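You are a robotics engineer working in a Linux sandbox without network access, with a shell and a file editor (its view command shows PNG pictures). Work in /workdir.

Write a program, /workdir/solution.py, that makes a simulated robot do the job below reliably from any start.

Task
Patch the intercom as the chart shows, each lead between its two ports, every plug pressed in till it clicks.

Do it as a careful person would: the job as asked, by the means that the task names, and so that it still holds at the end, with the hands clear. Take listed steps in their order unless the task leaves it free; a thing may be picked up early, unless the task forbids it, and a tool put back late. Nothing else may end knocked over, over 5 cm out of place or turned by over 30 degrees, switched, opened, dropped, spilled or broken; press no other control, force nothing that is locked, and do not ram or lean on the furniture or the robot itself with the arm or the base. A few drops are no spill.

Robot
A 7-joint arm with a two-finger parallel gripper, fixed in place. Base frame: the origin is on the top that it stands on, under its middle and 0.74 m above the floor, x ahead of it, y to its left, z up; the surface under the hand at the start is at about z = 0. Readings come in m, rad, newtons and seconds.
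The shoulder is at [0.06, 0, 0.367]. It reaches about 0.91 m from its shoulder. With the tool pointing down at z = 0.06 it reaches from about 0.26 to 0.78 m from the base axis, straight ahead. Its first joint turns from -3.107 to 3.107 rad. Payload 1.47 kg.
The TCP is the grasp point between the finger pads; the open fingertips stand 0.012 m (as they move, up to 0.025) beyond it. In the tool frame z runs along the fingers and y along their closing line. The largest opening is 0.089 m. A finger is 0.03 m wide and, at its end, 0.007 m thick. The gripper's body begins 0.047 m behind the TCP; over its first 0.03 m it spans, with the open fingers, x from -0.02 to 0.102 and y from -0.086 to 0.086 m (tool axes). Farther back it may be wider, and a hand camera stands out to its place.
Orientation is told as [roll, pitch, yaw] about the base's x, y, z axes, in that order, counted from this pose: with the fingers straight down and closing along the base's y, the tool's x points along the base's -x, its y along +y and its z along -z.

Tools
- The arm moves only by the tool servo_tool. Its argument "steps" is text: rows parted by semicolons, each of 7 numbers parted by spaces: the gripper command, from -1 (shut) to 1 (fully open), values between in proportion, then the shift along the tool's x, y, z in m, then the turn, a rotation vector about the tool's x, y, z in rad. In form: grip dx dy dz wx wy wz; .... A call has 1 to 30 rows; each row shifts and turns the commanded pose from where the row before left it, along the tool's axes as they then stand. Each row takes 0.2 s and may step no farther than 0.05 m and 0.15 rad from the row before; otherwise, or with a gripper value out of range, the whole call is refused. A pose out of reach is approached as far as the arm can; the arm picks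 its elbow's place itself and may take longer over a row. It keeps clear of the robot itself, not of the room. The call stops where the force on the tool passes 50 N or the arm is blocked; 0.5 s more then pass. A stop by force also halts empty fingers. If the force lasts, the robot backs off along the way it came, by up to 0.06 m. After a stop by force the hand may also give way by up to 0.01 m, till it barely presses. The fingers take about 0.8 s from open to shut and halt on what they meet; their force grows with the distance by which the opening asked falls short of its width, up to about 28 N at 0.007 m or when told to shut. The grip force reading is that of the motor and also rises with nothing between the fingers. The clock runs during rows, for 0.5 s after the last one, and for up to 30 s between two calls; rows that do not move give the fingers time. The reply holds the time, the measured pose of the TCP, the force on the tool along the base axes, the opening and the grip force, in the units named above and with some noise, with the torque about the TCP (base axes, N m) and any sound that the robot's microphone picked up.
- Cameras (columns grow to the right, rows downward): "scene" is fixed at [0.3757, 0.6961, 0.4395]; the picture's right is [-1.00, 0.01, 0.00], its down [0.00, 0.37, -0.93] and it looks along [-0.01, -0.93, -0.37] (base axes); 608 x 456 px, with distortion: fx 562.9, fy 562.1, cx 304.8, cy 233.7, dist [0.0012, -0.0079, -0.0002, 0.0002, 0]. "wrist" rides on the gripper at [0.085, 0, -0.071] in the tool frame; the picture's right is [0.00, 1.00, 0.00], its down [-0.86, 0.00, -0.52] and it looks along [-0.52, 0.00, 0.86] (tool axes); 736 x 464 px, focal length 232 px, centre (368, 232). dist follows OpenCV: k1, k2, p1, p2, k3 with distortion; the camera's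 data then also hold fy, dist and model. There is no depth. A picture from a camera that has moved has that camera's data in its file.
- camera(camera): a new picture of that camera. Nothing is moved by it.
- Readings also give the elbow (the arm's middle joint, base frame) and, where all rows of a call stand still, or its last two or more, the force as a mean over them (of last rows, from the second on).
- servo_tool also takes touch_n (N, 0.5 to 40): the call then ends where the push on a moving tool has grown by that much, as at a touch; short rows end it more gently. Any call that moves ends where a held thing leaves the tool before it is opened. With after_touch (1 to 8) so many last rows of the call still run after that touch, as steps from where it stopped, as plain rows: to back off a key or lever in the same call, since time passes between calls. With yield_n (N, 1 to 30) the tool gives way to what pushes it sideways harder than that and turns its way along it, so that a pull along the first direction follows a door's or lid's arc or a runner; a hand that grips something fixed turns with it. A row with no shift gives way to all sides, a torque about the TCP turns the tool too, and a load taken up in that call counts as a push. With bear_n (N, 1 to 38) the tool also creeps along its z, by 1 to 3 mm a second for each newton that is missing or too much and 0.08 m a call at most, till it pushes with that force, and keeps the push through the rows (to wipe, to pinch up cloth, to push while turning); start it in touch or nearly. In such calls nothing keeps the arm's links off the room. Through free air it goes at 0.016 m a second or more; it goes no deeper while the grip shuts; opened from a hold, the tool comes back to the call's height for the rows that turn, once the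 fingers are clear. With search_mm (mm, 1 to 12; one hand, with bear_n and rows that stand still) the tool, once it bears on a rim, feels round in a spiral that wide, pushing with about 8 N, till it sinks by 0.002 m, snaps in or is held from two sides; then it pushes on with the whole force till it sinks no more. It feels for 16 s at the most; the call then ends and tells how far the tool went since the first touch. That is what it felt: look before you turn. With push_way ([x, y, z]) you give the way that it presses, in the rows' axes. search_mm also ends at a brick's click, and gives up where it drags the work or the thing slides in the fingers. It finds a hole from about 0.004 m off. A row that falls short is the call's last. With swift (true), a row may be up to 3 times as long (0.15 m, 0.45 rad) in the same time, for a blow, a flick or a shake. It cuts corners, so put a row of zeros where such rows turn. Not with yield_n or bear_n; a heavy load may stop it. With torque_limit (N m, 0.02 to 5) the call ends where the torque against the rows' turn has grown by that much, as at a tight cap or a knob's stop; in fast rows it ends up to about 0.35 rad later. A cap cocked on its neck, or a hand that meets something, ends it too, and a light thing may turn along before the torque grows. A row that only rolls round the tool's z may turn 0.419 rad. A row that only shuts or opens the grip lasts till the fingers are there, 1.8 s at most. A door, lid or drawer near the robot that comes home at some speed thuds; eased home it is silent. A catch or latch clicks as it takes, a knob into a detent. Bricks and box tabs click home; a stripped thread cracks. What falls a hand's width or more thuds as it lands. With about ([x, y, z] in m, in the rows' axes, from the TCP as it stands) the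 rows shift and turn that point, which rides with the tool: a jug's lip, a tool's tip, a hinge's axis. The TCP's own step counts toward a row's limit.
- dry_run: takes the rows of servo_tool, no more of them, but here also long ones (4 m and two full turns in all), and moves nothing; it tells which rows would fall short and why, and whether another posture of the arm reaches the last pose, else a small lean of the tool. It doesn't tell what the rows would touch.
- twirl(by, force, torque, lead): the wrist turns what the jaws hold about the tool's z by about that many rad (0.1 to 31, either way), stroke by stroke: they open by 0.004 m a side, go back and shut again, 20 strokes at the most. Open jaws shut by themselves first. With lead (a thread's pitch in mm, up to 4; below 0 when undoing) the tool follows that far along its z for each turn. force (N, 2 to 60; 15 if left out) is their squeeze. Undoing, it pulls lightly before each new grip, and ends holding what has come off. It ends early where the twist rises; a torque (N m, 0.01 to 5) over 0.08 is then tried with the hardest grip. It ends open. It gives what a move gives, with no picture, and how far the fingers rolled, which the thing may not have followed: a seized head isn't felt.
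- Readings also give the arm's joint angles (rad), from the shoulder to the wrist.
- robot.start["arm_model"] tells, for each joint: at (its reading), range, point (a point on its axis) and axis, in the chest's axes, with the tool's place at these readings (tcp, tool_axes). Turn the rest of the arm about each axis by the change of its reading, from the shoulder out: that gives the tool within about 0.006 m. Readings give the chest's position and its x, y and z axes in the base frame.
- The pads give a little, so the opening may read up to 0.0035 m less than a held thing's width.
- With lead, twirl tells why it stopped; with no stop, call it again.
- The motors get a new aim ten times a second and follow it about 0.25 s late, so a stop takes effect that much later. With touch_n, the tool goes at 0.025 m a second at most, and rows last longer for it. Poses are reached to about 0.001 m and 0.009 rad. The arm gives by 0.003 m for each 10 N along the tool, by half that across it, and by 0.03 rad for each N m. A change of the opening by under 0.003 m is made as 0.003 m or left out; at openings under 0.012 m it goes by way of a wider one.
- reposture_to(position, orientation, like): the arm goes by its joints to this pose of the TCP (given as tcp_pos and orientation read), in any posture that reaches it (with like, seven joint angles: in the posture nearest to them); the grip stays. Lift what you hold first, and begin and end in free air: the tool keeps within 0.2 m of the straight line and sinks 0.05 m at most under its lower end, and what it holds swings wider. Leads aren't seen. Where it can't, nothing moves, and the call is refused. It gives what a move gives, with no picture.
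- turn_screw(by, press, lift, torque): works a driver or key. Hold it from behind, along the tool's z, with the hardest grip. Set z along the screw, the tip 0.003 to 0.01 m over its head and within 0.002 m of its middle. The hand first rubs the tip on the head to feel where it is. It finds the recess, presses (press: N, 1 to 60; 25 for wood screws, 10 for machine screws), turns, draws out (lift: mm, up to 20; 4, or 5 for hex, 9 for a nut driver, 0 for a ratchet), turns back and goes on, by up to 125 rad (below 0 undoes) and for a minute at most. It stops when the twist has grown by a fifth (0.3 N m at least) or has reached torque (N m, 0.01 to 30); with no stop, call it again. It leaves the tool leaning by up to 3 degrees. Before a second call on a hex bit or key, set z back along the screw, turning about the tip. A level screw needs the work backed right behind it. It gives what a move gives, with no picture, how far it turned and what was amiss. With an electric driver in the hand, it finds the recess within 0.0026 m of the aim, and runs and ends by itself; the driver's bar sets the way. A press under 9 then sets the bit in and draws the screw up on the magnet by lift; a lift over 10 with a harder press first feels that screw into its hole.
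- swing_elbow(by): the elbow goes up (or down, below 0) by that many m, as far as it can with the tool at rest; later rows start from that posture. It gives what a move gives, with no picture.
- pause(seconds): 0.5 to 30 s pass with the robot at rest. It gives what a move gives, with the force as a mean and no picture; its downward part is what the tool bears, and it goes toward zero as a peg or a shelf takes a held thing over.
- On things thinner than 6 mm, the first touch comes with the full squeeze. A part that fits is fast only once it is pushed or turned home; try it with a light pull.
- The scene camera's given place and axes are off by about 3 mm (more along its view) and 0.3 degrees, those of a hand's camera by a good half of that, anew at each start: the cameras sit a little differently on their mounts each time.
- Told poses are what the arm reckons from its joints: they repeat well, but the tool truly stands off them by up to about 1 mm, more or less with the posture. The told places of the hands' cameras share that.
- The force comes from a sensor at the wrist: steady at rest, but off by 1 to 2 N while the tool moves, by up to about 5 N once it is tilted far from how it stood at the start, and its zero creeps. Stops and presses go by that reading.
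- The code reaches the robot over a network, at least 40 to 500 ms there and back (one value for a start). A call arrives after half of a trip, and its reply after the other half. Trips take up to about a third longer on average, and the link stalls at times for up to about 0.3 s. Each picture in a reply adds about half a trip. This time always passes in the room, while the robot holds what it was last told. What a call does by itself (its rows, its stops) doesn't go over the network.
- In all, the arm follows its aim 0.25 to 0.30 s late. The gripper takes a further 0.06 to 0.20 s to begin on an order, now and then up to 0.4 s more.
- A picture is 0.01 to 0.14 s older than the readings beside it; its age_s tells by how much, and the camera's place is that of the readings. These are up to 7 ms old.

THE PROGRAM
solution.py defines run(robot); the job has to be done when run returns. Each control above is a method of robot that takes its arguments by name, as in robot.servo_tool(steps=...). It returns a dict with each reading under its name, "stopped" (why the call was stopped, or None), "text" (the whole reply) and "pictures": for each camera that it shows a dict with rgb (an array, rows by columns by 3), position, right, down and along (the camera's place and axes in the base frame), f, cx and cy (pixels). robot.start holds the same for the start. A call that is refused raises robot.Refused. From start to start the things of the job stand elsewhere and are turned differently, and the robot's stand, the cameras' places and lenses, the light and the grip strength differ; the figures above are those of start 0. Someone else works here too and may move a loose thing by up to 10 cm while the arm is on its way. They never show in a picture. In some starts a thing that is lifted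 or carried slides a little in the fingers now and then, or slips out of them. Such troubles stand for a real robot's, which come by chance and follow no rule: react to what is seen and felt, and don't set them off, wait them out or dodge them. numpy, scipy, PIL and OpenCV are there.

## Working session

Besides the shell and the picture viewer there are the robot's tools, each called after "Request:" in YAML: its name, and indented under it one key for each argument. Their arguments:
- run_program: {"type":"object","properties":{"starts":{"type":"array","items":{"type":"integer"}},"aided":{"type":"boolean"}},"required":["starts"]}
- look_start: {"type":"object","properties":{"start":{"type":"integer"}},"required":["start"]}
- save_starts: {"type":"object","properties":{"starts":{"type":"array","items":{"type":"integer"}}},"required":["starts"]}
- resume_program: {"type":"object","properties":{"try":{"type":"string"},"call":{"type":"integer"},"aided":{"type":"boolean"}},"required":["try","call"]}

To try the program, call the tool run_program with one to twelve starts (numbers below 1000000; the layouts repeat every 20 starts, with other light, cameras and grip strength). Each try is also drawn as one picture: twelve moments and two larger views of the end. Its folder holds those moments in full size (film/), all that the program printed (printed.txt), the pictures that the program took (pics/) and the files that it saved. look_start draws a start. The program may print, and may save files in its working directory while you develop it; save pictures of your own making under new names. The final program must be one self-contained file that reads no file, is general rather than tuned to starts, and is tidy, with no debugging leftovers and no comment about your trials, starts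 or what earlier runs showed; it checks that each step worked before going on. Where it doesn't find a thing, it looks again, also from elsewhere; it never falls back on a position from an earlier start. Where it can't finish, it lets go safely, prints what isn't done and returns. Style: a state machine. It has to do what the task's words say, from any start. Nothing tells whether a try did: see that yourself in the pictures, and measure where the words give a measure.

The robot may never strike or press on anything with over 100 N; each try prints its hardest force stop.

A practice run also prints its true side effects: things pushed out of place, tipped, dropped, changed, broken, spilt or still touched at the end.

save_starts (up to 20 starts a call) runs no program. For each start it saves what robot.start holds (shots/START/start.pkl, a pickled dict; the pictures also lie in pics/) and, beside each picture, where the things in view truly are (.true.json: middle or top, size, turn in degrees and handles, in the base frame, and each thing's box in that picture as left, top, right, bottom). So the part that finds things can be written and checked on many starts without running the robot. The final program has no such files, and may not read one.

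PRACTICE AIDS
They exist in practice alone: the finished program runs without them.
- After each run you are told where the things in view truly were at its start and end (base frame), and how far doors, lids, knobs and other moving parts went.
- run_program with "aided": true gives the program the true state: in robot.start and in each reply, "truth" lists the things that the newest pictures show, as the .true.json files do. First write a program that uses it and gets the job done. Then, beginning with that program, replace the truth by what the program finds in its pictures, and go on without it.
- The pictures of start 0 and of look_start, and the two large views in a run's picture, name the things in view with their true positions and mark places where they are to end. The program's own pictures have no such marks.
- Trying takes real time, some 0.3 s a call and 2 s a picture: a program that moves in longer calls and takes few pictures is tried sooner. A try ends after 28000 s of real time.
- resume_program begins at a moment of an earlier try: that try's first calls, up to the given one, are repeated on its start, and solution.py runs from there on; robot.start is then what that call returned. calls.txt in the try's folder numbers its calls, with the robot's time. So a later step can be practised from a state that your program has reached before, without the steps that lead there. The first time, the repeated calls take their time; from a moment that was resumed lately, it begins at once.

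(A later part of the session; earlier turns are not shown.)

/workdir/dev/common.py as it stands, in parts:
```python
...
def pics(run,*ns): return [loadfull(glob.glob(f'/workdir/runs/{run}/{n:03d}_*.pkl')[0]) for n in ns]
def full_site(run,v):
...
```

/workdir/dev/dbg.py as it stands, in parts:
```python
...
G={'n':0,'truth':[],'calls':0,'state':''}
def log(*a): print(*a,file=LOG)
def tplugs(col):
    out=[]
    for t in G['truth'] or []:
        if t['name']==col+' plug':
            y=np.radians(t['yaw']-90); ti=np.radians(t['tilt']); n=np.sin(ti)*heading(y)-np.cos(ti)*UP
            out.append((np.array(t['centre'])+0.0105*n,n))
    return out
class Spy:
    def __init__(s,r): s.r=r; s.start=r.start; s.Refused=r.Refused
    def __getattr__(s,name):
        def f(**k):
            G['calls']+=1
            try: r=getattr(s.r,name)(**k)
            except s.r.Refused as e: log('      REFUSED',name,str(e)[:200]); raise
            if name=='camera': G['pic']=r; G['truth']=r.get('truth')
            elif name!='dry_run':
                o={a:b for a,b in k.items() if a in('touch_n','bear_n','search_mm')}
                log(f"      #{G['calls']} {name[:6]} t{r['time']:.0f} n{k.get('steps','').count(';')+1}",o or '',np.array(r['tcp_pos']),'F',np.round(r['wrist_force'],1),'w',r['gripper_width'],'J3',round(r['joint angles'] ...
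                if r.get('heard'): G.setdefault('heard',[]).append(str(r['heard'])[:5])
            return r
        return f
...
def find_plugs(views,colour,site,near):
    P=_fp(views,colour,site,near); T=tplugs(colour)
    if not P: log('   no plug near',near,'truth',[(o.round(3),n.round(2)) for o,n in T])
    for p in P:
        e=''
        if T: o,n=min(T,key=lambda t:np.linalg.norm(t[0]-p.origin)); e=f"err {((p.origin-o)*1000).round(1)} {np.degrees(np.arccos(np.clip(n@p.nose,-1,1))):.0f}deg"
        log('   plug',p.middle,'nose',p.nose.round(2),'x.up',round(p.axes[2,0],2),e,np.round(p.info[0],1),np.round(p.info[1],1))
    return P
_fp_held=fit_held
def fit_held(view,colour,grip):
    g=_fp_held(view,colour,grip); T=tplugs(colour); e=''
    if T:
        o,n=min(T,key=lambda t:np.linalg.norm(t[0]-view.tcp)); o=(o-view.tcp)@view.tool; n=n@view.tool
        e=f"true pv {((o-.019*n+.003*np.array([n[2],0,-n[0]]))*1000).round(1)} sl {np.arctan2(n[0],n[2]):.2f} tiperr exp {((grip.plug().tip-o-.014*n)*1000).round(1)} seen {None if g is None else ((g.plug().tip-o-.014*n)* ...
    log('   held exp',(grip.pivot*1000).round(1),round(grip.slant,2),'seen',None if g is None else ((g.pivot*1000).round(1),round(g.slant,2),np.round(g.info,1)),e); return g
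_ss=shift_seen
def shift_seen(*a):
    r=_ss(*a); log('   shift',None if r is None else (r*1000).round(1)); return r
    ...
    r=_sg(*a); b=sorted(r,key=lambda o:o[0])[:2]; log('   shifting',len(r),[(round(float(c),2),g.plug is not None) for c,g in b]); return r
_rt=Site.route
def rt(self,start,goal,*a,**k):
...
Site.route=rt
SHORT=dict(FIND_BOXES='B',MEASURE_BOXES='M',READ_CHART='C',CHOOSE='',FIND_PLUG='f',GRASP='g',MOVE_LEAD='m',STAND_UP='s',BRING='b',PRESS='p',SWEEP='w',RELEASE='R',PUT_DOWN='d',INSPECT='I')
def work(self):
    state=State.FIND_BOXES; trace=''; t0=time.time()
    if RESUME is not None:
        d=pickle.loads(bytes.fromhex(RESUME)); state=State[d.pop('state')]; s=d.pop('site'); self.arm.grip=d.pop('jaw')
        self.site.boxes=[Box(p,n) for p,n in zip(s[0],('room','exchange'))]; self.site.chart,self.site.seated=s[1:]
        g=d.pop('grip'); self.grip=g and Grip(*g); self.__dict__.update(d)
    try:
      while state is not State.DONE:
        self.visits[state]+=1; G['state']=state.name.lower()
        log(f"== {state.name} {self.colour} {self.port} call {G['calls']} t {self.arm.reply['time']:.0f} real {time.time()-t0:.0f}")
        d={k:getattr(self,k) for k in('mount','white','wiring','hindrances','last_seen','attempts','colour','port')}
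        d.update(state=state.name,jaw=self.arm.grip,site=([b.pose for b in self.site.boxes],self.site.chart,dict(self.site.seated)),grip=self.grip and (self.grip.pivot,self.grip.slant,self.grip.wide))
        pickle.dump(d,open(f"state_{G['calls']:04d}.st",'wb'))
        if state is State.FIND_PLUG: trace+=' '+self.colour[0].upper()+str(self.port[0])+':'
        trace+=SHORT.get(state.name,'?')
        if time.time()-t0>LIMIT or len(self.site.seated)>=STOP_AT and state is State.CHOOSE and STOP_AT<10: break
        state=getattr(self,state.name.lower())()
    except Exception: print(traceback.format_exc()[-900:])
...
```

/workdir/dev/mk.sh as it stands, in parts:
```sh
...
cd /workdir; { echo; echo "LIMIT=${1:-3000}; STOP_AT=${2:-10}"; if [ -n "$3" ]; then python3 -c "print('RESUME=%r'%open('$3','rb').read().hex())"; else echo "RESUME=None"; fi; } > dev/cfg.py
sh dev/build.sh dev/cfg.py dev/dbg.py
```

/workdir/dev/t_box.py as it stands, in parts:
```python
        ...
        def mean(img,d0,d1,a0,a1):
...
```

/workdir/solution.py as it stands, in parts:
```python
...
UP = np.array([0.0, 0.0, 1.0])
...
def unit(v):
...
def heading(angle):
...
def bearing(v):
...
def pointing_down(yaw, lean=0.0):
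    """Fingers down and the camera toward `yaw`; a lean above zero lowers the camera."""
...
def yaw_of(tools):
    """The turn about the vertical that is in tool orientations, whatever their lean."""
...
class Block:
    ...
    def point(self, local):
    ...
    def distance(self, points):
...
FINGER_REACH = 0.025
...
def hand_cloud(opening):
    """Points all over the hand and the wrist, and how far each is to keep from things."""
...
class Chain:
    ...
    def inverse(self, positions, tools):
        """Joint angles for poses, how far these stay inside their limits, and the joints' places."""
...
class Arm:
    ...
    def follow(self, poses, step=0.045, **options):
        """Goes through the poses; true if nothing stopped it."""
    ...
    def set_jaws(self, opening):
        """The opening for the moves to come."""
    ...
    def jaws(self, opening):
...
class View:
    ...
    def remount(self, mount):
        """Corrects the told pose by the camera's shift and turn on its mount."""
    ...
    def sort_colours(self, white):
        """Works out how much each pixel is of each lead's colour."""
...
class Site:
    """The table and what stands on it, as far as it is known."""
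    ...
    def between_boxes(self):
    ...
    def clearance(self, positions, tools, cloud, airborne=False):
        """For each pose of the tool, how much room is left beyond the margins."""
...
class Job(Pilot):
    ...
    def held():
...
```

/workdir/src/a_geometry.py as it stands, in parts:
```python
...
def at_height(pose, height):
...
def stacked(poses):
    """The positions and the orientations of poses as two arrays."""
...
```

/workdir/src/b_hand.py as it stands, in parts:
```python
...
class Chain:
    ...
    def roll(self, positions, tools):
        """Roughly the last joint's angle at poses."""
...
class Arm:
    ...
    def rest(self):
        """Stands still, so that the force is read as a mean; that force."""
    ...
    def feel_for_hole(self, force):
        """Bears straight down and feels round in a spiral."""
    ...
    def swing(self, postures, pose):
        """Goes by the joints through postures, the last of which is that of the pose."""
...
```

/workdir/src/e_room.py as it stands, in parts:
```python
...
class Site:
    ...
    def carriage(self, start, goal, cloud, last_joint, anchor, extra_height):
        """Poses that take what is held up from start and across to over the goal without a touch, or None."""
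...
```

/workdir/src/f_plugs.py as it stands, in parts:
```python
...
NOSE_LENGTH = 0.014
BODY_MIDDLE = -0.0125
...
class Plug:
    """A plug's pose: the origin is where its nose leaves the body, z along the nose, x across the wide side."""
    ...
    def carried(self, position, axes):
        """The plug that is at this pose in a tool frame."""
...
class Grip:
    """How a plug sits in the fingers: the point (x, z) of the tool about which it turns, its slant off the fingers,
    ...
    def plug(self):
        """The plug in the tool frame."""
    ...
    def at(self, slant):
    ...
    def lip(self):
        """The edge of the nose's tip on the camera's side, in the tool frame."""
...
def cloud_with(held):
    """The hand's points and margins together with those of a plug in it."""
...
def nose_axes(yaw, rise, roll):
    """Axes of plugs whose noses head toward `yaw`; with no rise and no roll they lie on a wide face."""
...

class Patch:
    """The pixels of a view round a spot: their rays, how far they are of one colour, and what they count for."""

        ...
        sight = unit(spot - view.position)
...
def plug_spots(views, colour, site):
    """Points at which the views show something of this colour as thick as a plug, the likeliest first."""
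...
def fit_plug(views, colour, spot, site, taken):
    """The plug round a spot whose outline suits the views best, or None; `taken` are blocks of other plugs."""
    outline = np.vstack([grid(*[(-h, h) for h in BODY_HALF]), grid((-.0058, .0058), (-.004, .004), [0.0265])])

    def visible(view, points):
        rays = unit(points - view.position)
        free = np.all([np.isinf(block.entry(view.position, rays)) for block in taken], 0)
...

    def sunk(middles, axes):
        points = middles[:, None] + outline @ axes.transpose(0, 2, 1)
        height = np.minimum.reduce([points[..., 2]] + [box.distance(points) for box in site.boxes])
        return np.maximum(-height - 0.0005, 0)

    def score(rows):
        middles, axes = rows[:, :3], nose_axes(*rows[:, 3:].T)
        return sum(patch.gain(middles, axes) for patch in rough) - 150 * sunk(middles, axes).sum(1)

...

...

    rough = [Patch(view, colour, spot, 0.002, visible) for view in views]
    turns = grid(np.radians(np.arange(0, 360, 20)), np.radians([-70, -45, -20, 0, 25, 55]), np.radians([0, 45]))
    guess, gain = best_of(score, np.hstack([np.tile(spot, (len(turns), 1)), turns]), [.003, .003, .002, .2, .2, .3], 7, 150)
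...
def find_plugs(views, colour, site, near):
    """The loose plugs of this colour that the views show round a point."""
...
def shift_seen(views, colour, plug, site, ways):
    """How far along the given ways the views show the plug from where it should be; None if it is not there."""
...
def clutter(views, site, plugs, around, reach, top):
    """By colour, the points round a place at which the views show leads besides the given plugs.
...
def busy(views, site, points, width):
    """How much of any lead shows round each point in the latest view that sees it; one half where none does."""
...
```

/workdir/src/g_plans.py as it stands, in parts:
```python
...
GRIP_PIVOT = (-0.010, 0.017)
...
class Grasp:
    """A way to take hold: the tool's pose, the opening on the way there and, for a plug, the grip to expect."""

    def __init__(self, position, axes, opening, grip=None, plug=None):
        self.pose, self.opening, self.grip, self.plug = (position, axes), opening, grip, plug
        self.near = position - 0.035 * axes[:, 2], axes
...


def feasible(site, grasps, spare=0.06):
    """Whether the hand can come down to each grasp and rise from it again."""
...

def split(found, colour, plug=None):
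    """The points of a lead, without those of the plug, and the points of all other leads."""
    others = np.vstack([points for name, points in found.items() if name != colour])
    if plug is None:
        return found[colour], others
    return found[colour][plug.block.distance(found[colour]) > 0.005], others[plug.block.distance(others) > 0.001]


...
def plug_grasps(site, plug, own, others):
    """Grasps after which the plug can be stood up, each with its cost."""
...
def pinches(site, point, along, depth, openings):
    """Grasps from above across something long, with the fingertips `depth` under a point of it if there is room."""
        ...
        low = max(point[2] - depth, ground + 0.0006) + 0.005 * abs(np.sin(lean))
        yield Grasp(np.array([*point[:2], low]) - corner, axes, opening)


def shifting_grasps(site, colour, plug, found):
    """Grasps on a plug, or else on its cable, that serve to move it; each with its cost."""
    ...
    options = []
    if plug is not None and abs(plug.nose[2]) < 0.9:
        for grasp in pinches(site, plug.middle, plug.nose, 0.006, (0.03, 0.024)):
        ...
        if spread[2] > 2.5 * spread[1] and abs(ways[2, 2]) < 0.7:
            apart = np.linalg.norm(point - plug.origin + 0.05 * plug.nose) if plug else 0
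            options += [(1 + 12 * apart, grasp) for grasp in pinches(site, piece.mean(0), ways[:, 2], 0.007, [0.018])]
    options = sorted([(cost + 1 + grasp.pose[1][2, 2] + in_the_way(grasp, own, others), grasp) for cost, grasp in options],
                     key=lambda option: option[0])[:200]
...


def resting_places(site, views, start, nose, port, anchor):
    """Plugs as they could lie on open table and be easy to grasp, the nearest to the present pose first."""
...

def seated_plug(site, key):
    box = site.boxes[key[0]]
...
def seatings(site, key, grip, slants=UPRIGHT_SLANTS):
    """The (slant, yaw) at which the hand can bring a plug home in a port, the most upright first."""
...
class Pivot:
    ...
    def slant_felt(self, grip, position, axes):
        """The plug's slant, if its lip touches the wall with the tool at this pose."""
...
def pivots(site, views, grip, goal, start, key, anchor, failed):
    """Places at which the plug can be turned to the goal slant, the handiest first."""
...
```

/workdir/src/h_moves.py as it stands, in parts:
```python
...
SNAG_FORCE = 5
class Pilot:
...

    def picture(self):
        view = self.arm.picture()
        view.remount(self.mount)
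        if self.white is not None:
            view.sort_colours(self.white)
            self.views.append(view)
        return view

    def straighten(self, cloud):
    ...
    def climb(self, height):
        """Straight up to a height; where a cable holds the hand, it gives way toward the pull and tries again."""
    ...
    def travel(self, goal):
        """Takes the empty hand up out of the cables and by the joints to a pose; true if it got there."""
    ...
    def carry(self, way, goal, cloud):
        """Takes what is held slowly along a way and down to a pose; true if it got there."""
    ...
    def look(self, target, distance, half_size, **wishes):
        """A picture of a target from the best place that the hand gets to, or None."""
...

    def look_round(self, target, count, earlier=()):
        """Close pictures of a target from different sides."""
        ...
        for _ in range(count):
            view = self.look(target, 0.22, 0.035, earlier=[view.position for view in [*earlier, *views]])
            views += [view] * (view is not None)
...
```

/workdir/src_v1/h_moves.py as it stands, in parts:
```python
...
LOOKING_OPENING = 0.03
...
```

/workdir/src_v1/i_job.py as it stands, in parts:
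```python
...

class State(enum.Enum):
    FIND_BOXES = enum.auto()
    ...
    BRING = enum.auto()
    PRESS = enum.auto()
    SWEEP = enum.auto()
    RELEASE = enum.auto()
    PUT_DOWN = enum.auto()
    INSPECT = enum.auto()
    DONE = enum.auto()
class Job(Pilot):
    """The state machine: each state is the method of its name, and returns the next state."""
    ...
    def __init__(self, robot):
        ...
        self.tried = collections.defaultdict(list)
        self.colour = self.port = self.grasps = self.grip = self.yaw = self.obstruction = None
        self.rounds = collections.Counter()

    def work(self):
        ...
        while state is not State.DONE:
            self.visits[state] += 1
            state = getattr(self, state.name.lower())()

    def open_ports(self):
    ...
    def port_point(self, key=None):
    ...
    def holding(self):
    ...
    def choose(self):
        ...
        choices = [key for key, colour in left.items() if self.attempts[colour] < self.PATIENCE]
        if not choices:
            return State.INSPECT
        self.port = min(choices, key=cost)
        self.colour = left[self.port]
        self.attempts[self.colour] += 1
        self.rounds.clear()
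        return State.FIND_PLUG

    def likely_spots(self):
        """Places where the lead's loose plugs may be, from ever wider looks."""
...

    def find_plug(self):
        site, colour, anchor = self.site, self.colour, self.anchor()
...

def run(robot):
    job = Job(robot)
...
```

```bash
cd /workdir; python3 - <<'E'
def sub(path,a,b,new):
    s=open(path).read(); i=s.index(a); j=s.index(b,i) if b else len(s); open(path,'w').write(s[:i]+new+s[j:])
def rep(path,a,b):
    s=open(path).read(); assert s.count(a)==1,(path,a,s.count(a)); open(path,'w').write(s.replace(a,b))
p='src/h_moves.py'
rep(p,'''    def picture(self):
        view = self.arm.picture()
        view.remount(self.mount)
        if self.white is not None:
            view.sort_colours(self.white)
            self.views.append(view)
''','''    def picture(self):
        view = self.arm.picture()
        view.remount(self.mount)
        if self.white is not None:
            view.sort_colours(self.white)
            if self.arm.grip > -1:
                self.views.append(view)
''')
p='src/f_plugs.py'
rep(p,'''        height = np.minimum.reduce([points[..., 2]] + [box.distance(points) for box in site.boxes])
        return np.maximum(-height - 0.0005, 0)
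''','''        height = np.minimum.reduce([points[..., 2]] + [box.distance(points) for box in site.boxes])
        tips = middles + (NOSE_LENGTH - BODY_MIDDLE) * axes[:, :, 2]
        in_port = np.linalg.norm(tips[:, None] - hollows, axis=-1).min(1) < 0.007
        height[in_port & (axes[:, 2, 2] < -0.9), 8:] = 0
        return np.maximum(-height - 0.0005, 0)
''')
rep(p,'''[0.0265])])

''','''[0.0265])])
    hollows = np.vstack([box.ports for box in site.boxes]) - 0.007 * UP

''')
rep(p,"np.radians([-70, -45, -20, 0, 25, 55])","np.radians([-85, -65, -45, -20, 0, 25, 55])")
p='src/g_plans.py'
rep(p,'''def seated_plug(''','''def laying_pose(held, place):
    """The tool's pose at which a held plug is just over the table at a place, and as level as it can be."""
    forward = np.sign(held.nose[0]) if abs(held.nose[0]) > 0.3 else 1
    axes = pointing_down(bearing(forward * place.nose), forward * np.clip(np.arccos(held.nose[2]) - np.pi / 2, -0.7, 0.5))
    lowest = (cloud_with(held)[0] @ axes[2]).min()
    return at_height((place.middle - axes @ held.middle, axes), 0.001 - lowest)


def seated_plug(''')

p='src/i_job.py'
rep(p,'''    PRESS = enum.auto()
    SWEEP = enum.auto()
''','''    SWEEP = enum.auto()
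    PRESS = enum.auto()
    SHOVE = enum.auto()
''')
rep(p,'''        self.colour = self.port = self.grasps = self.grip = self.yaw = self.obstruction = None
''','''        self.snags = collections.Counter()
        self.pops_looked_into = 0
        self.colour = self.port = self.grasps = self.grip = None
        self.touched = []
''')
rep(p,'''        if not choices:
            return State.INSPECT
''','''        if not choices or self.arm.pops > self.pops_looked_into:
            return State.INSPECT
''')
rep(p,"        self.rounds.clear()\n","        self.rounds.clear()\n        self.touched.clear()\n")
sub(p,'    def find_plug(self):','def run(robot)','''    def locate_plugs(self):
        """The lead's loose plugs at the first likely spot that has any, and the views taken there."""
        site, colour, anchor = self.site, self.colour, self.anchor()
        visited = []
        for spot in self.likely_spots():
            if all(np.linalg.norm(spot - earlier) > 0.04 for earlier in visited) and (anchor is None or np.linalg.norm(spot - anchor) < 0.45):
                visited.append(spot)
                views = [self.views[-1]]
                for count in (2, 2):
                    views += self.look_round(spot, count, views)
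                    plugs = find_plugs(views, colour, site, spot)
                    if plugs:
                        self.last_seen[colour] = [plugs[0].middle]
                        return plugs, views
                    if not any(np.linalg.norm(other - spot) < 0.08 for other in plug_spots(views, colour, site)):
                        break
        self.last_seen[colour] = visited[:1]
        return [], []

    def find_plug(self):
        """Finds a loose plug of the lead, and decides whether it can be taken as it lies."""
        site, colour = self.site, self.colour
        plugs, views = self.locate_plugs()
        if not plugs:
            return State.CHOOSE
        found = clutter(views, site, plugs, self.last_seen[colour][0], 0.1, 0.1)
        fits = {wide: bool(seatings(site, self.port, Grip(GRIP_PIVOT, 0, wide))) for wide in (False, True)}

        def ranked(options):
            return sorted([(cost + sum(np.linalg.norm(grasp.pose[0] - earlier) < 0.008 for earlier in self.tried[colour]), grasp)
                           for cost, grasp in options], key=lambda option: option[0])

        options = ranked(option for plug in plugs for option in plug_grasps(site, plug, *split(found, colour, plug))
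                         if fits[option[1].grip.wide])
        if not options or options[0][0] > 1.7:
            options = sorted(options + ranked((cost + 1.7, grasp) for plug in plugs for cost, grasp in shifting_grasps(site, colour, plug, found)),
                             key=lambda option: option[0])
        if not options:
            return State.CHOOSE
        direct = options[0][1].grip is not None
        self.grasps = [grasp for cost, grasp in options if cost < options[0][0] + 1 and (grasp.grip is not None) == direct]
        return State.GRASP if direct else State.MOVE_LEAD

    def take(self):
        """Shuts the fingers by the first of the planned grasps that the hand gets to; that grasp, or None."""
        arm = self.arm
        grasp = next((grasp for grasp in self.grasps[:12] if self.travel(grasp.hover)), None)
        self.tried[self.colour].append((grasp or self.grasps[0]).pose[0])
        if grasp is None:
            return None
        if grasp.plug is not None:
            view = self.picture()
            across = np.linalg.svd(unit(grasp.plug.middle - view.position)[None])[2][1:]
            shift = shift_seen([view], self.colour, grasp.plug, self.site, across)
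            if shift is None or np.linalg.norm(shift) > 0.004:
                return None
        arm.set_jaws(grasp.opening)
        arm.follow([grasp.near, grasp.pose], step=0.004, touch_n=5)
        if np.linalg.norm(arm.position - grasp.pose[0]) < 0.0025:
            arm.jaws(0)
            if (0.0125 < arm.opening < 0.0175) if grasp.plug is not None else (0.001 < arm.opening < 0.0085):
                return grasp
            arm.jaws(grasp.opening)
        arm.follow([grasp.near, grasp.hover], touch_n=SNAG_FORCE)
        arm.jaws(LOOKING_OPENING)
        return None

    def grasp(self):
        grasp = self.take()
        if grasp is None:
            return State.CHOOSE
        self.grip = Grip(grasp.grip.pivot, grasp.grip.slant, self.arm.opening > 0.015)
        return State.STAND_UP

    def move_lead(self):
        """Takes a plug that cannot be grasped as it lies, or its cable, to open table."""
        arm, grasp = self.arm, self.take()
        if grasp is None:
            return State.CHOOSE
        if grasp.plug is not None:
            self.lay(Plug((grasp.plug.origin - arm.position) @ arm.axes, arm.axes.T @ grasp.plug.axes))
        else:
            self.lay(Plug(np.array([0, 0, FINGER_REACH - 0.008]), arm.axes.T @ lying_axes(bearing(grasp.toward))))
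        return State.FIND_PLUG if self.rounds[State.MOVE_LEAD] < 2 else State.CHOOSE

    # ---- with something in the fingers

    def carry_to(self, goals, held):
        """Takes a plug, given in the tool frame, to the first of the goals that has a way to it.

        The number of that goal; None if there is no way, or the lead caught or slipped on it."""
        arm, cloud, anchor = self.arm, cloud_with(held), self.anchor()
        for tether in [None] if anchor is None else [anchor + 0.04 * UP, None]:
            for index, goal in enumerate(goals):
                way = self.site.carriage(arm.aim, goal, cloud, arm.angles[6], tether, 0.04 * (self.snags[self.colour] % 3))
                if way is not None:
                    arrived = self.carry(way, goal, cloud)
                    self.snags[self.colour] += not arrived
                    return index if arrived else None
        return None

    def lay(self, held):
        """Lays down what the fingers hold, given as a plug in the tool frame, and lets go of it."""
        arm, site = self.arm, self.site
        now = held.carried(arm.position, arm.axes)
        poses = (laying_pose(held, place) for place in resting_places(site, self.views, now.middle, now.nose, self.port_point(), self.anchor()))
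        poses = itertools.islice((pose for pose in poses if feasible(site, [Grasp(*pose, LOOKING_OPENING)])[0]), 5)
        self.carry_to([at_height(pose, pose[0][2] + 0.01) for pose in poses], held)
        if arm.opening > 0.001:
            drops = np.arange(0.002, 0.4, 0.002)
            free = site.clearance(*stacked((arm.aim[0] - drop * UP, arm.aim[1]) for drop in drops), cloud_with(held)) > -0.001
            arm.shift(-0.002 * np.argmin(free) * UP, step=0.004, touch_n=3)
        self.last_seen[self.colour] = [held.carried(arm.position, arm.axes).middle]
        self.let_go()

    def let_go(self):
        arm = self.arm
        arm.jaws(0.024)
        self.climb(arm.aim[0][2] + 0.06)
        arm.jaws(LOOKING_OPENING)

    def stand_up(self):
        """Turns the plug upright in the fingers by pushing its nose against a wall of a box."""
        arm, site = self.arm, self.site
        options = seatings(site, self.port, self.grip)
        if not options or self.rounds[State.STAND_UP] > 4 or not self.holding():
            return State.PUT_DOWN
        goal = options[0][0]
        if self.grip.slant < goal + 0.08:
            return State.BRING
        places = list(itertools.islice(pivots(site, self.views, self.grip, goal, arm.aim, self.port, self.anchor(), self.touched), 5))
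        index = self.carry_to([(place.pose(self.grip, -0.01)[0] + 0.03 * UP, place.axes) for place in places], self.grip.plug())
        if index is None or not self.holding():
            return State.PUT_DOWN
        seen = fit_held(self.picture(), self.colour, [self.grip.slid(along) for along in np.arange(-0.008, 0.0081, 0.0005)])
        if seen is None:
            return State.PUT_DOWN
        place, self.grip, idle = places[index], seen, arm.rest()
        self.touched.append(place.spot)
        if self.touch_wall(place, idle):
            self.turn_on_wall(place, goal, idle)
        away = arm.position - 0.008 * place.inward
        arm.follow([(away, place.axes), (away, place.axes), (away + 0.02 * UP, place.axes)], step=0.01)
        return State.STAND_UP

    def touch_wall(self, place, idle):
        """Brings the nose lightly to the wall and corrects the grip by where that is felt; true if it is about as expected."""
        arm, grip = self.arm, self.grip
        if not arm.follow([place.pose(grip, -0.009)], step=0.005, touch_n=4):
            return False
        arm.follow([place.pose(grip, 0.012)], step=0.002, touch_n=2.5)
        for _ in range(4):
            if (idle - arm.rest()) @ place.inward > 1.5:
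                early = (place.spot - arm.position - arm.axes @ grip.lip()) @ place.inward
                if abs(early) > 0.0035 * self.rounds[State.STAND_UP]:
                    break
                self.grip = Grip(grip.pivot + 0.6 * early * (place.inward @ arm.axes)[::2], grip.slant, grip.wide)
                self.grip = self.grip.at(place.slant_felt(self.grip, arm.position, arm.axes))
                return True
            arm.shift(0.0015 * place.inward)
        return False

    def turn_on_wall(self, place, goal, idle):
        """Loads the nose against the wall, then leads the hand round it; the arm's give is carried along."""
        arm, first = self.arm, self.grip.slant
        for _ in range(16):
            slant, push = self.grip.slant, (idle - arm.force) @ place.inward
            if slant < goal + 0.025 or push > 30:
                break
            give = (arm.aim[0] - arm.position) @ place.inward
            if push < 10 and slant > first - 0.06:
                arm.follow([place.pose(self.grip, give + min(0.004, 0.025 * (slant - goal)))], step=0.003)
            else:
                arm.follow([place.pose(self.grip.at(max(slant - 0.25, goal + 0.25 * (slant - goal) - 0.01)), give)], step=0.003)
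            self.grip = self.grip.at(place.slant_felt(self.grip, arm.position, arm.axes))

    def tip_at(self, point, axes=None):
        """The tool's pose at which the held plug's tip is at a point."""
        axes = self.seating_axes if axes is None else axes
        return point - axes @ self.grip.plug().tip, axes

    def bring(self):
        """Carries the upright plug to just over its port."""
        arm, grip = self.arm, self.grip
        options = []
        for slant, yaw in seatings(self.site, self.port, grip, grip.slant + np.array([0, 0.04, -0.04, 0.08, -0.08])):
            pose = self.tip_at(self.port_point() + HOVER * UP, pointing_down(yaw, slant))
            options.append((8 * abs(slant - grip.slant) + 0.1 * abs(arm.chain.roll(*pose) - arm.angles[6]), pose))
        goals = [pose for _, pose in sorted(options, key=lambda option: option[0])[:4]]
        index = self.carry_to(goals, grip.plug()) if self.rounds[State.BRING] <= 3 else None
        if index is None:
            return State.PUT_DOWN
        self.seating_axes = goals[index][1]
        return State.SWEEP

    def sweep(self):
        """Feels the top of the box beside the port with the plug, then slides it over the port, pushing cables aside."""
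        arm, site, port = self.arm, self.site, self.port_point()
        arm.follow([at_height(arm.aim, self.tip_at(port + HOVER * UP)[0][2]), self.tip_at(port + HOVER * UP)], step=0.01)
        if not self.holding() or self.rounds[State.SWEEP] > 5:
            return State.PUT_DOWN
        view = self.picture()
        ways = np.array([heading(site.boxes[self.port[0]].pose[2] + angle) for angle in np.arange(8) * np.pi / 4])
        room = [site.clearance(*stacked(self.tip_at(port + reach * way) for way in ways), hand_cloud(0.016)) for reach in (0.016, -0.014)]
        used = [sum(np.linalg.norm(port + 0.016 * way - spot) < 0.014 for spot in self.touched) for way in ways]
        best = np.argmin(busy([view], site, port + 0.016 * ways, 0.018) + 0.4 * np.array(used) + 9 * (room[0] < -0.002) + 0.2 * (room[1] < -0.002))
        start = port + 0.016 * ways[best]
        self.touched.append(start)
        if arm.follow([self.tip_at(start + HOVER * UP), self.tip_at(start + 0.01 * UP)], step=0.005, touch_n=4):
            arm.follow([self.tip_at(start - 0.01 * UP)], step=0.002, touch_n=3)
        felt = self.grip.slid((arm.position + arm.axes @ self.grip.plug().tip - port)[2])
        seen = fit_held(view, self.colour, [felt.at(felt.slant + change) for change in np.arange(-0.5, 0.51, 0.02)])
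        change = -1 if seen is None else seen.slant - felt.slant
        if abs(change) > 0.14:
            if seen is None or change < 0 and self.rounds[State.SWEEP] < 3:
                return State.SWEEP
            self.grip = seen
            return State.STAND_UP
        self.grip = felt
        crowded = self.rounds[State.SWEEP] > 1 or busy([view], site, port[None], 0.012)[0] > 0
        beyond = [port - 0.014 * ways[best]] if crowded and room[1][best] > -0.002 else []
        arm.follow([self.tip_at(start + 0.0015 * UP)] * 2)
        slid = arm.follow([self.tip_at(point + 0.0015 * UP) for point in [*beyond, port]], step=0.004, touch_n=5)
        return State.PRESS if slid else State.SWEEP

    def press(self):
        """Sinks the nose into the port and pushes, giving way sideways, till it clicks."""
        arm, mouth = self.arm, self.tip_at(self.port_point())
        idle, clicks = arm.rest(), arm.clicks
        arm.follow([at_height(mouth, mouth[0][2] - 0.012)], step=0.002, touch_n=7)
        if mouth[0][2] - arm.position[2] < 0.003:
            arm.feel_for_hole(12)
        if mouth[0][2] - arm.position[2] < 0.003 or not self.holding():
            return State.SWEEP
        for _ in range(16):
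            force = arm.force - idle
            if arm.clicks > clicks or mouth[0][2] - arm.position[2] > 0.013 or force[2] > 30:
                break
            down = 0.0015 if np.linalg.norm(force[:2]) < 4 else 0.0003
            arm.follow([(arm.aim[0] + np.clip(0.0006 * force, -0.002, 0.002) * [1, 1, 0] - down * UP, arm.aim[1])] * 3)
        return State.RELEASE if arm.clicks > clicks else State.SHOVE

    def shove(self):
        """Lets go of a plug that stands in its port but slips in the fingers, and pushes it home by its shoulders."""
        arm, port, axes = self.arm, self.port_point(), self.seating_axes
        clicks, tips = arm.clicks, axes @ [-0.011, 0, FINGER_REACH]
        arm.follow([(arm.position, arm.aim[1])] * 2)
        arm.jaws(0.022)
        arm.follow([(port + 0.04 * UP - tips, axes)], step=0.005)
        arm.jaws(0.009)
        arm.follow([(port + 0.012 * UP - tips, axes)], step=0.001, touch_n=32)
        if arm.clicks > clicks:
            return State.RELEASE
        arm.follow([(port + 0.04 * UP - tips, axes)], step=0.005)
        self.last_seen[self.colour] = [port + 0.02 * UP]
        self.let_go()
        return State.CHOOSE

    def release(self):
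        """Lets go of the plug that has clicked, and reckons where the lead's other end has been dragged."""
        arm, colour, port = self.arm, self.colour, self.port_point()
        self.site.seated[self.port] = colour
        for record in (self.attempts, self.tried, self.snags):
            record.pop(colour, None)
        self.last_seen[colour] = [(port + (spot - port) * min(1, 0.26 / np.linalg.norm(spot - port))) * [1, 1, 0]
                                  for spot in self.last_seen[colour]]
        arm.follow([(arm.position, arm.aim[1])] * 2)
        self.let_go()
        return State.CHOOSE

    def put_down(self):
        if self.holding():
            self.lay(self.grip.plug())
        else:
            self.last_seen[self.colour] = [self.arm.position * [1, 1, 0]]
            self.let_go()
        return State.CHOOSE

    # ---- checking the work

    def inspect(self):
        """Looks whether all the plugs that have clicked are still home."""
        site = self.site
        self.pops_looked_into = self.arm.pops
        views = self.look_round(site.between_boxes() + 0.06 * UP, 4, half_size=0.07)
        for key, colour in list(site.seated.items()):
            rise = shift_seen(views, colour, seated_plug(site, key), site, UP[None]) if views else [0]
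            if rise is None or rise[0] > 0.0035:
                del site.seated[key]
                self.last_seen[colour] = [self.port_point(key)]
        if self.visits[State.INSPECT] < 12 and any(self.attempts[colour] < self.PATIENCE for colour in self.open_ports().values()):
            return State.CHOOSE
        self.climb(0.28)
        return State.DONE


''')
rep(p,"            self.visits[state] += 1\n","            self.visits[state] += 1\n            self.rounds[state] += 1\n")
rep(p,"self.grasps = self.grip = None","self.grasps = self.grip = self.seating_axes = None")
rep(p,"class State(enum.Enum):","HOVER = 0.03\n\n\nclass State(enum.Enum):")
p='src/h_moves.py'
rep(p,"def look_round(self, target, count, earlier=()):","def look_round(self, target, count, earlier=(), half_size=0.035):")
rep(p,"view = self.look(target, 0.22, 0.035, earlier","view = self.look(target, 0.22, half_size, earlier")
p='src/f_plugs.py'
rep(p,"class Patch:",'''def lying_axes(yaw):
    return nose_axes([yaw], np.zeros(1), [0])[0]


class Patch:''')
p='src/g_plans.py'
rep(p,"def __init__(self, position, axes, opening, grip=None, plug=None):\n        self.pose, self.opening, self.grip, self.plug = (position, axes), opening, grip, plug",
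      "def __init__(self, position, axes, opening, grip=None, plug=None, toward=None):\n        self.pose, self.opening, self.grip, self.plug, self.toward = (position, axes), opening, grip, plug, toward")
rep(p,'''"""A way to take hold: the tool's pose, the opening on the way there and, for a plug, the grip to expect."""''','''"""A way to take hold: the tool's pose and the opening on the way there; for a plug, the plug and the grip to
    expect, for a cable the way along it toward the plug."""''')
rep(p,"- corner, axes, opening)","- corner, axes, opening, toward=along)")
rep(p,'''            apart = np.linalg.norm(point - plug.origin + 0.05 * plug.nose) if plug else 0
            options += [(1 + 12 * apart, grasp) for grasp in pinches(site, piece.mean(0), ways[:, 2], 0.007, [0.018])]''','''            apart = np.linalg.norm(point - plug.origin + 0.05 * plug.nose)
            along = ways[:, 2] * np.copysign(1, ways[:, 2] @ (plug.middle - point))
            options += [(0.8 + 12 * apart, grasp) for grasp in pinches(site, piece.mean(0), along, 0.007, [0.018])]''')
rep(p,"if plug is not None and abs(plug.nose[2]) < 0.9:","if abs(plug.nose[2]) < 0.9:")
rep(p,'''def split(found, colour, plug=None):''','''def split(found, colour, plug):''')
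rep(p,'''    if plug is None:
        return found[colour], others
''','')

p='dev/dbg.py'
sub(p,'def tplugs(col):','class Spy','''def tplugs(col):
    out=[]
    for t in G['truth'] or []:
        if t['name']==col+' plug':
            y=np.radians(t['yaw']-90); ti=np.radians(t['tilt'])
            for s in (1,-1):
                n=s*np.sin(ti)*heading(y)-np.cos(ti)*UP
                out.append((np.array(t['centre'])+0.0105*n,n))
    return out
''')
sub(p,'_fp_held=fit_held','_ss=shift_seen','''_fp_held=fit_held
def fit_held(view,colour,grips):
    g=_fp_held(view,colour,grips); T=tplugs(colour); e=''; grip=grips[len(grips)//2]
    if T:
        pl=grip.plug().carried(view.tcp,view.tool)
        o,n=min(T,key=lambda t:np.linalg.norm(t[0]-pl.origin)+.05*np.linalg.norm(t[1]-pl.nose)); o=(o-view.tcp)@view.tool; n=n@view.tool
        e=f"true pv {((o-.019*n+.003*np.array([n[2],0,-n[0]]))*1000).round(1)} sl {np.arctan2(n[0],n[2]):.2f} tiperr {((grip.plug().tip-o-.014*n)*1000).round(1)}"
    log('   held',(grip.pivot*1000).round(1),round(grip.slant,2),'seen',None if g is None else f'{(g.pivot*1000).round(1)} {g.slant:.2f}',e); return g
''')
sub(p,'_rt=Site.route','SHORT=','''_rt=Site.carriage
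def rt(self,start,goal,*a,**k):
    r=_rt(self,start,goal,*a,**k)
    if r is None: log('      no route',start[0],goal[0],round(float(yaw_of(goal[1])),2))
    return r
Site.carriage=rt
_sw=Site.swing
def sw(self,start,goal):
    r=_sw(self,start,goal)
    if r is None: log('      no route (swing)',start,goal[0],round(float(yaw_of(goal[1])),2))
    return r
Site.swing=sw
_tw=Job.turn_on_wall
def tw(self,place,goal,idle):
    log('   wall',place.spot,'grip',(self.grip.pivot*1000).round(1),round(self.grip.slant,2),'goal',goal); _tw(self,place,goal,idle); log('   turned',round(self.grip.slant,2))
Job.turn_on_wall=tw
''')
rep(p,"SWEEP='w',","SWEEP='w',SHOVE='V',")
rep(p,"self.visits[state]+=1;","self.visits[state]+=1; self.rounds[state]+=1;")
rep(p,"'colour','port')}","'colour','port','seating_axes')}")
rep(p,"'J3',round(r['joint angles'][2],1),'J7',round(r['joint angles'][6],1)","'J',round(r['joint angles'][2],1),round(r['joint angles'][4],1),round(r['joint angles'][6],1)")
rep(p,"o,n=min(T,key=lambda t:np.linalg.norm(t[0]-p.origin)); e=","o,n=min(T,key=lambda t:np.linalg.norm(t[0]-p.origin)+.02*np.linalg.norm(t[1]-p.nose)); e=")
rep(p,"'truth',[(o.round(3),n.round(2)) for o,n in T])","'truth',[(o.round(3),n.round(2)) for o,n in T[::2]])")
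E
cd dev; cat > t_sw.py <<'E'
from common import *
exec(open('/workdir/dev/cfg.py').read())
v=pics('015_start1',20)[0]; site=full_site('015_start1',v); ch=site.chain
P=find_plugs(pics('015_start1',17,18,19),'green',site,np.array([.34,-.1,0]))
e=np.zeros((0,3)); G=sorted(plug_grasps(site,P[1],e,e),key=lambda o:o[0]); g=G[0][1]
q=ch.inverse(*stacked([(np.array([.3,.45,.15]),pointing_down(1.))]))[0][0]
t=time.time(); r=site.swing(q,g.hover); print(time.time()-t,q,r[0],r[1][0],g.hover[0])
t=time.time(); pl=list(itertools.islice(pivots(site,[v],g.grip,.04,g.pose,(1,3),None,[]),5)); print(time.time()-t,[p.spot for p in pl])
q=ch.inverse(*stacked([g.pose]))[0][0]
t=time.time(); w=site.carriage(g.pose,(pl[0].pose(g.grip,-.01)[0]+.03*UP,pl[0].axes),cloud_with(g.grip.plug()),q[6],None,0); print(time.time()-t,q,len(w)); print(np.c_[stacked(w)[0],ch.inverse(*stacked(w))[0][:,4:]][::2])
t=time.time(); ps=list(itertools.islice((laying_pose(g.grip.plug(),p) for p in resting_places(site,[v],P[1].middle,P[1].nose,site.boxes[1].ports[3],None)),5)); print(time.time()-t,[(p[0],feasible(site,[Grasp(*p,.03)])) for p in ps])
E
python3 t_sw.py; cd ..; sh dev/mk.sh 700 4; python3 -m pyflakes solution.py 2>/dev/null | head
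```

```text
0.0475156307220459 [1.081 0.393 0.    2.08  0.    0.668 0.081] [array([-0.052,  0.39 ,  0.   ,  2.234, -0.427,  1.174,  2.826])] [ 0.377 -0.099  0.126] [ 0.377 -0.099  0.086]
0.19026970863342285 [array([0.28 , 0.116, 0.02 ]), array([0.389, 0.115, 0.045]), array([0.372, 0.116, 0.045]), array([0.407, 0.115, 0.045]), array([0.354, 0.116, 0.045])]
0.0786740779876709 [-0.107  0.63   0.     2.24  -0.531  0.946  2.934] 41
[[ 0.358 -0.111  0.059 -0.505  1.     2.899]
 [ 0.358 -0.111  0.069 -0.49   0.741  2.818]
 [ 0.358 -0.111  0.079 -0.405  0.477  2.654]
 [ 0.358 -0.111  0.089  0.001  0.232  2.218]
 [ 0.358 -0.096  0.091  0.001  0.233  2.019]
 [ 0.357 -0.082  0.093  0.001  0.235  1.819]
 [ 0.356 -0.068  0.094  0.001  0.237  1.619]
 [ 0.354 -0.054  0.096  0.001  0.239  1.42 ]
 [ 0.351 -0.04   0.098  0.001  0.242  1.22 ]
 [ 0.348 -0.027  0.099  0.001  0.246  1.021]
 [ 0.344 -0.014  0.101  0.001  0.25   0.821]
 [ 0.34  -0.001  0.103  0.     0.254  0.621]
 [ 0.335  0.011  0.105  0.     0.259  0.422]
 [ 0.33   0.022  0.106  0.     0.265  0.222]
 [ 0.324  0.034  0.108  0.     0.272  0.022]
 [ 0.317  0.044  0.11   0.     0.279 -0.177]
 [ 0.31   0.055  0.111  0.     0.287 -0.377]
 [ 0.303  0.065  0.113  0.     0.296 -0.577]
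 [ 0.296  0.074  0.115  0.     0.306 -0.776]
 [ 0.288  0.082  0.116  0.     0.317 -0.976]
 [ 0.279  0.091  0.118  0.     0.329 -1.176]]
2.991974115371704 [(array([ 0.399, -0.221,  0.031]), array([ True])), (array([ 0.344, -0.227,  0.031]), array([ True])), (array([ 0.395, -0.217,  0.031]), array([ True])), (array([ 0.428, -0.165,  0.031]), array([ True])), (array([ 0.404, -0.116,  0.031]), array([ True]))]
```

Request:
run_program:
  starts: [4,7,1,9]
  aided: true

```text
start 4: the program ran to its end; ended at 455 s after 188 calls; force stops 0; side effects: ic blue lead b is still touched; picture: runs/017_start4/film.png
truly, at the start (base frame, m): red patch lead middle [0.437, 0.109, 0.003]; red plug middle [0.332, 0.159, 0.007], turned -105.0 degrees; red plug middle [0.321, 0.118, 0.007], turned -105.0 degrees; blue patch lead middle [0.438, -0.399, 0.003]; blue plug middle [0.32, -0.407, 0.007], turned -57.0 degrees; blue plug middle [0.343, -0.442, 0.007], turned -57.0 degrees; yellow patch lead middle [0.338, 0.049, 0.003]; yellow plug middle [0.223, 0.067, 0.007], turned -89.0 degrees; yellow plug middle [0.224, 0.025, 0.007], turned -89.0 degrees; green patch lead middle [0.267, -0.588, 0.003]; green plug middle [0.178, -0.513, 0.007], turned -119.0 degrees; green plug middle [0.157, -0.55, 0.007], turned -119.0 degrees; orange patch lead middle [0.487, 0.282, 0.003]; orange plug middle [0.37, 0.284, 0.007], turned -81.0 degrees; orange plug middle [0.377, 0.243, 0.007], turned -81.0 degrees; patch chart middle [0.602, -0.238, 0.133], turned -86.0 degrees
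truly, at the end (base frame, m): red patch lead middle [0.437, 0.109, 0.003]; red plug middle [0.332, 0.159, 0.007], turned -105.0 degrees; red plug middle [0.321, 0.118, 0.007], turned -105.0 degrees; blue patch lead middle [0.481, -0.358, 0.071]; blue plug middle [0.357, -0.369, 0.011], turned -65.0 degrees; blue plug middle [0.452, -0.32, 0.091], turned -90.0 degrees; yellow patch lead middle [0.337, -0.025, 0.027]; yellow plug middle [0.251, -0.099, 0.042], turned 90.0 degrees; yellow plug middle [0.387, 0.046, 0.008], turned -169.0 degrees; green patch lead middle [0.267, -0.588, 0.003]; green plug middle [0.178, -0.513, 0.007], turned -119.0 degrees; green plug middle [0.157, -0.55, 0.007], turned -119.0 degrees; orange patch lead middle [0.487, 0.282, 0.003]; orange plug middle [0.37, 0.284, 0.007], turned -81.0 degrees; orange plug middle [0.377, 0.243, 0.007], turned -81.0 degrees; patch chart middle [0.602, -0.238, 0.133], turned -86.0 degrees
BMCCCC Y0:fm Y0:fgssbwpR Y1:fm Y1:fm Y1:fg Y1:fm B0:fgss | seated 1 t 455 real 715 Counter({'snap': 1})

start 7: the program ran to its end; ended at 447 s after 212 calls; force stops 1, the hardest at 50 N; side effects: ic orange lead b is still touched; ic orange lead is still touched; picture: runs/017_start7/film.png
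truly, at the start (base frame, m): red patch lead middle [0.49, 0.131, 0.004]; red plug middle [0.376, 0.157, 0.007], turned -92.0 degrees; red plug middle [0.374, 0.115, 0.007], turned -92.0 degrees; blue patch lead middle [0.404, -0.497, 0.003]; blue plug middle [0.289, -0.477, 0.007], turned -90.0 degrees; blue plug middle [0.289, -0.519, 0.007], turned -90.0 degrees; yellow patch lead middle [0.338, 0.034, 0.003]; yellow plug middle [0.221, 0.041, 0.007], turned -83.0 degrees; yellow plug middle [0.226, -0.001, 0.007], turned -83.0 degrees; green patch lead middle [0.272, -0.533, 0.003]; green plug middle [0.157, -0.525, 0.007], turned -50.0 degrees; green plug middle [0.184, -0.557, 0.007], turned -50.0 degrees; orange patch lead middle [0.383, 0.158, 0.018]; orange plug middle [0.289, 0.172, 0.007], turned -103.0 degrees; orange plug middle [0.279, 0.131, 0.007], turned -103.0 degrees
truly, at the end (base frame, m): red patch lead middle [0.495, 0.084, 0.005]; red plug middle [0.411, -0.019, 0.007], turned 133.0 degrees; red plug middle [0.381, 0.076, 0.008], turned 119.0 degrees; blue patch lead middle [0.05, -0.423, 0.004]; blue plug middle [0.178, -0.416, 0.007], turned 95.0 degrees; blue plug middle [0.144, -0.397, 0.008], turned 82.0 degrees; yellow patch lead middle [0.48, 0.104, 0.006]; yellow plug middle [0.399, 0.013, 0.007], turned -32.0 degrees; yellow plug middle [0.454, -0.008, 0.007], turned -29.0 degrees; green patch lead middle [0.153, -0.377, 0.013]; green plug middle [0.253, -0.427, 0.009], turned 104.0 degrees; green plug middle [0.236, -0.41, 0.013], turned 98.0 degrees; orange patch lead middle [0.297, -0.315, 0.091]; orange plug middle [0.25, -0.201, 0.042], turned 90.0 degrees; orange plug middle [0.373, -0.401, 0.085], turned -90.0 degrees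; patch chart middle [0.611, -0.183, 0.133], turned -90.0 degrees
BMCCCC B0:fgsd Y0:fm Y0:fm G0:fg R1:fg O0:fgssbwpR O1:fm O1:fgss | seated 1 t 447 real 791 Counter({'snap': 1})

start 1: the program ran to its end; ended at 455 s after 232 calls; force stops 0; side effects: none; picture: runs/017_start1/film.png
truly, at the start (base frame, m): red patch lead middle [0.243, 0.538, 0.003]; red plug middle [0.126, 0.53, 0.007], turned -75.0 degrees; red plug middle [0.137, 0.489, 0.007], turned -75.0 degrees; blue patch lead middle [0.262, 0.087, 0.004]; blue plug middle [0.175, 0.072, 0.007], turned -52.0 degrees; yellow patch lead middle [0.45, 0.538, 0.003]; yellow plug middle [0.337, 0.506, 0.007], turned -64.0 degrees; yellow plug middle [0.355, 0.469, 0.007], turned -64.0 degrees; green patch lead middle [0.446, -0.074, 0.003]; green plug middle [0.326, -0.082, 0.007], turned -59.0 degrees; green plug middle [0.348, -0.118, 0.007], turned -59.0 degrees; orange patch lead middle [0.232, 0.647, 0.003]; orange plug middle [0.115, 0.636, 0.007], turned -74.0 degrees; orange plug middle [0.127, 0.596, 0.007], turned -74.0 degrees; patch chart middle [0.567, 0.161, 0.133], turned -92.0 degrees
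truly, at the end (base frame, m): red patch lead middle [0.472, 0.339, 0.096]; red plug middle [0.425, 0.431, 0.013], turned -146.0 degrees; red plug middle [0.39, 0.35, 0.067], turned -90.0 degrees; blue patch lead middle [0.262, 0.087, 0.004]; blue plug middle [0.175, 0.072, 0.007], turned -52.0 degrees; yellow patch lead middle [0.303, 0.246, 0.099]; yellow plug middle [0.39, 0.25, 0.067], turned -90.0 degrees; yellow plug middle [0.25, 0.35, 0.042], turned -91.0 degrees; green patch lead middle [0.446, -0.074, 0.003]; green plug middle [0.326, -0.082, 0.007], turned -59.0 degrees; green plug middle [0.348, -0.118, 0.007], turned -59.0 degrees; orange patch lead middle [0.232, 0.647, 0.003]; orange plug middle [0.115, 0.636, 0.007], turned -74.0 degrees; orange plug middle [0.127, 0.596, 0.007], turned -74.0 degrees
BMC B0:fm Y0:fgssbwpR Y1:fgssbwpR R1:fgssbwpR R0:f | seated 3 t 454 real 745 Counter({'snap': 3})

start 9: the program ran to its end; ended at 0 s after 0 calls; force stops 0; side effects: none; picture: runs/017_start9/film.png
truly, at the start (base frame, m): red patch lead middle [0.366, 0.204, 0.005]; red plug middle [0.248, 0.232, 0.007], turned -95.0 degrees; red plug middle [0.253, 0.18, 0.007], turned -90.0 degrees; blue patch lead middle [0.384, -0.334, 0.003]; blue plug middle [0.284, -0.287, 0.007], turned -78.0 degrees; blue plug middle [0.293, -0.329, 0.007], turned -78.0 degrees; yellow patch lead middle [0.366, 0.169, 0.005]; yellow plug middle [0.267, 0.103, 0.007], turned -48.0 degrees; yellow plug middle [0.3, 0.076, 0.007], turned -48.0 degrees; green patch lead middle [0.274, -0.362, 0.003]; green plug middle [0.182, -0.287, 0.007], turned -109.0 degrees; green plug middle [0.168, -0.327, 0.007], turned -109.0 degrees; orange patch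 lead middle [0.357, 0.279, 0.003]; orange plug middle [0.252, 0.331, 0.007], turned -106.0 degrees; orange plug middle [0.241, 0.291, 0.007], turned -106.0 degrees; patch chart middle [0.521, -0.177, 0.133], turned -80.0 degrees
truly, at the end (base frame, m): red patch lead middle [0.366, 0.204, 0.005]; red plug middle [0.248, 0.232, 0.007], turned -95.0 degrees; red plug middle [0.253, 0.18, 0.007], turned -90.0 degrees; blue patch lead middle [0.384, -0.334, 0.003]; blue plug middle [0.284, -0.287, 0.007], turned -78.0 degrees; blue plug middle [0.293, -0.329, 0.007], turned -78.0 degrees; yellow patch lead middle [0.366, 0.169, 0.005]; yellow plug middle [0.267, 0.103, 0.007], turned -48.0 degrees; yellow plug middle [0.3, 0.076, 0.007], turned -48.0 degrees; green patch lead middle [0.274, -0.362, 0.003]; green plug middle [0.182, -0.287, 0.007], turned -109.0 degrees; green plug middle [0.168, -0.327, 0.007], turned -109.0 degrees; orange patch lead middle [0.357, 0.279, 0.003]; orange plug middle [0.252, 0.331, 0.007], turned -106.0 degrees; orange plug middle [0.241, 0.291, 0.007], turned -106.0 degrees; patch chart middle [0.521, -0.177, 0.133], turned -80.0 degrees
BBBB | seated 0 t 0 real 3 Counter()
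```

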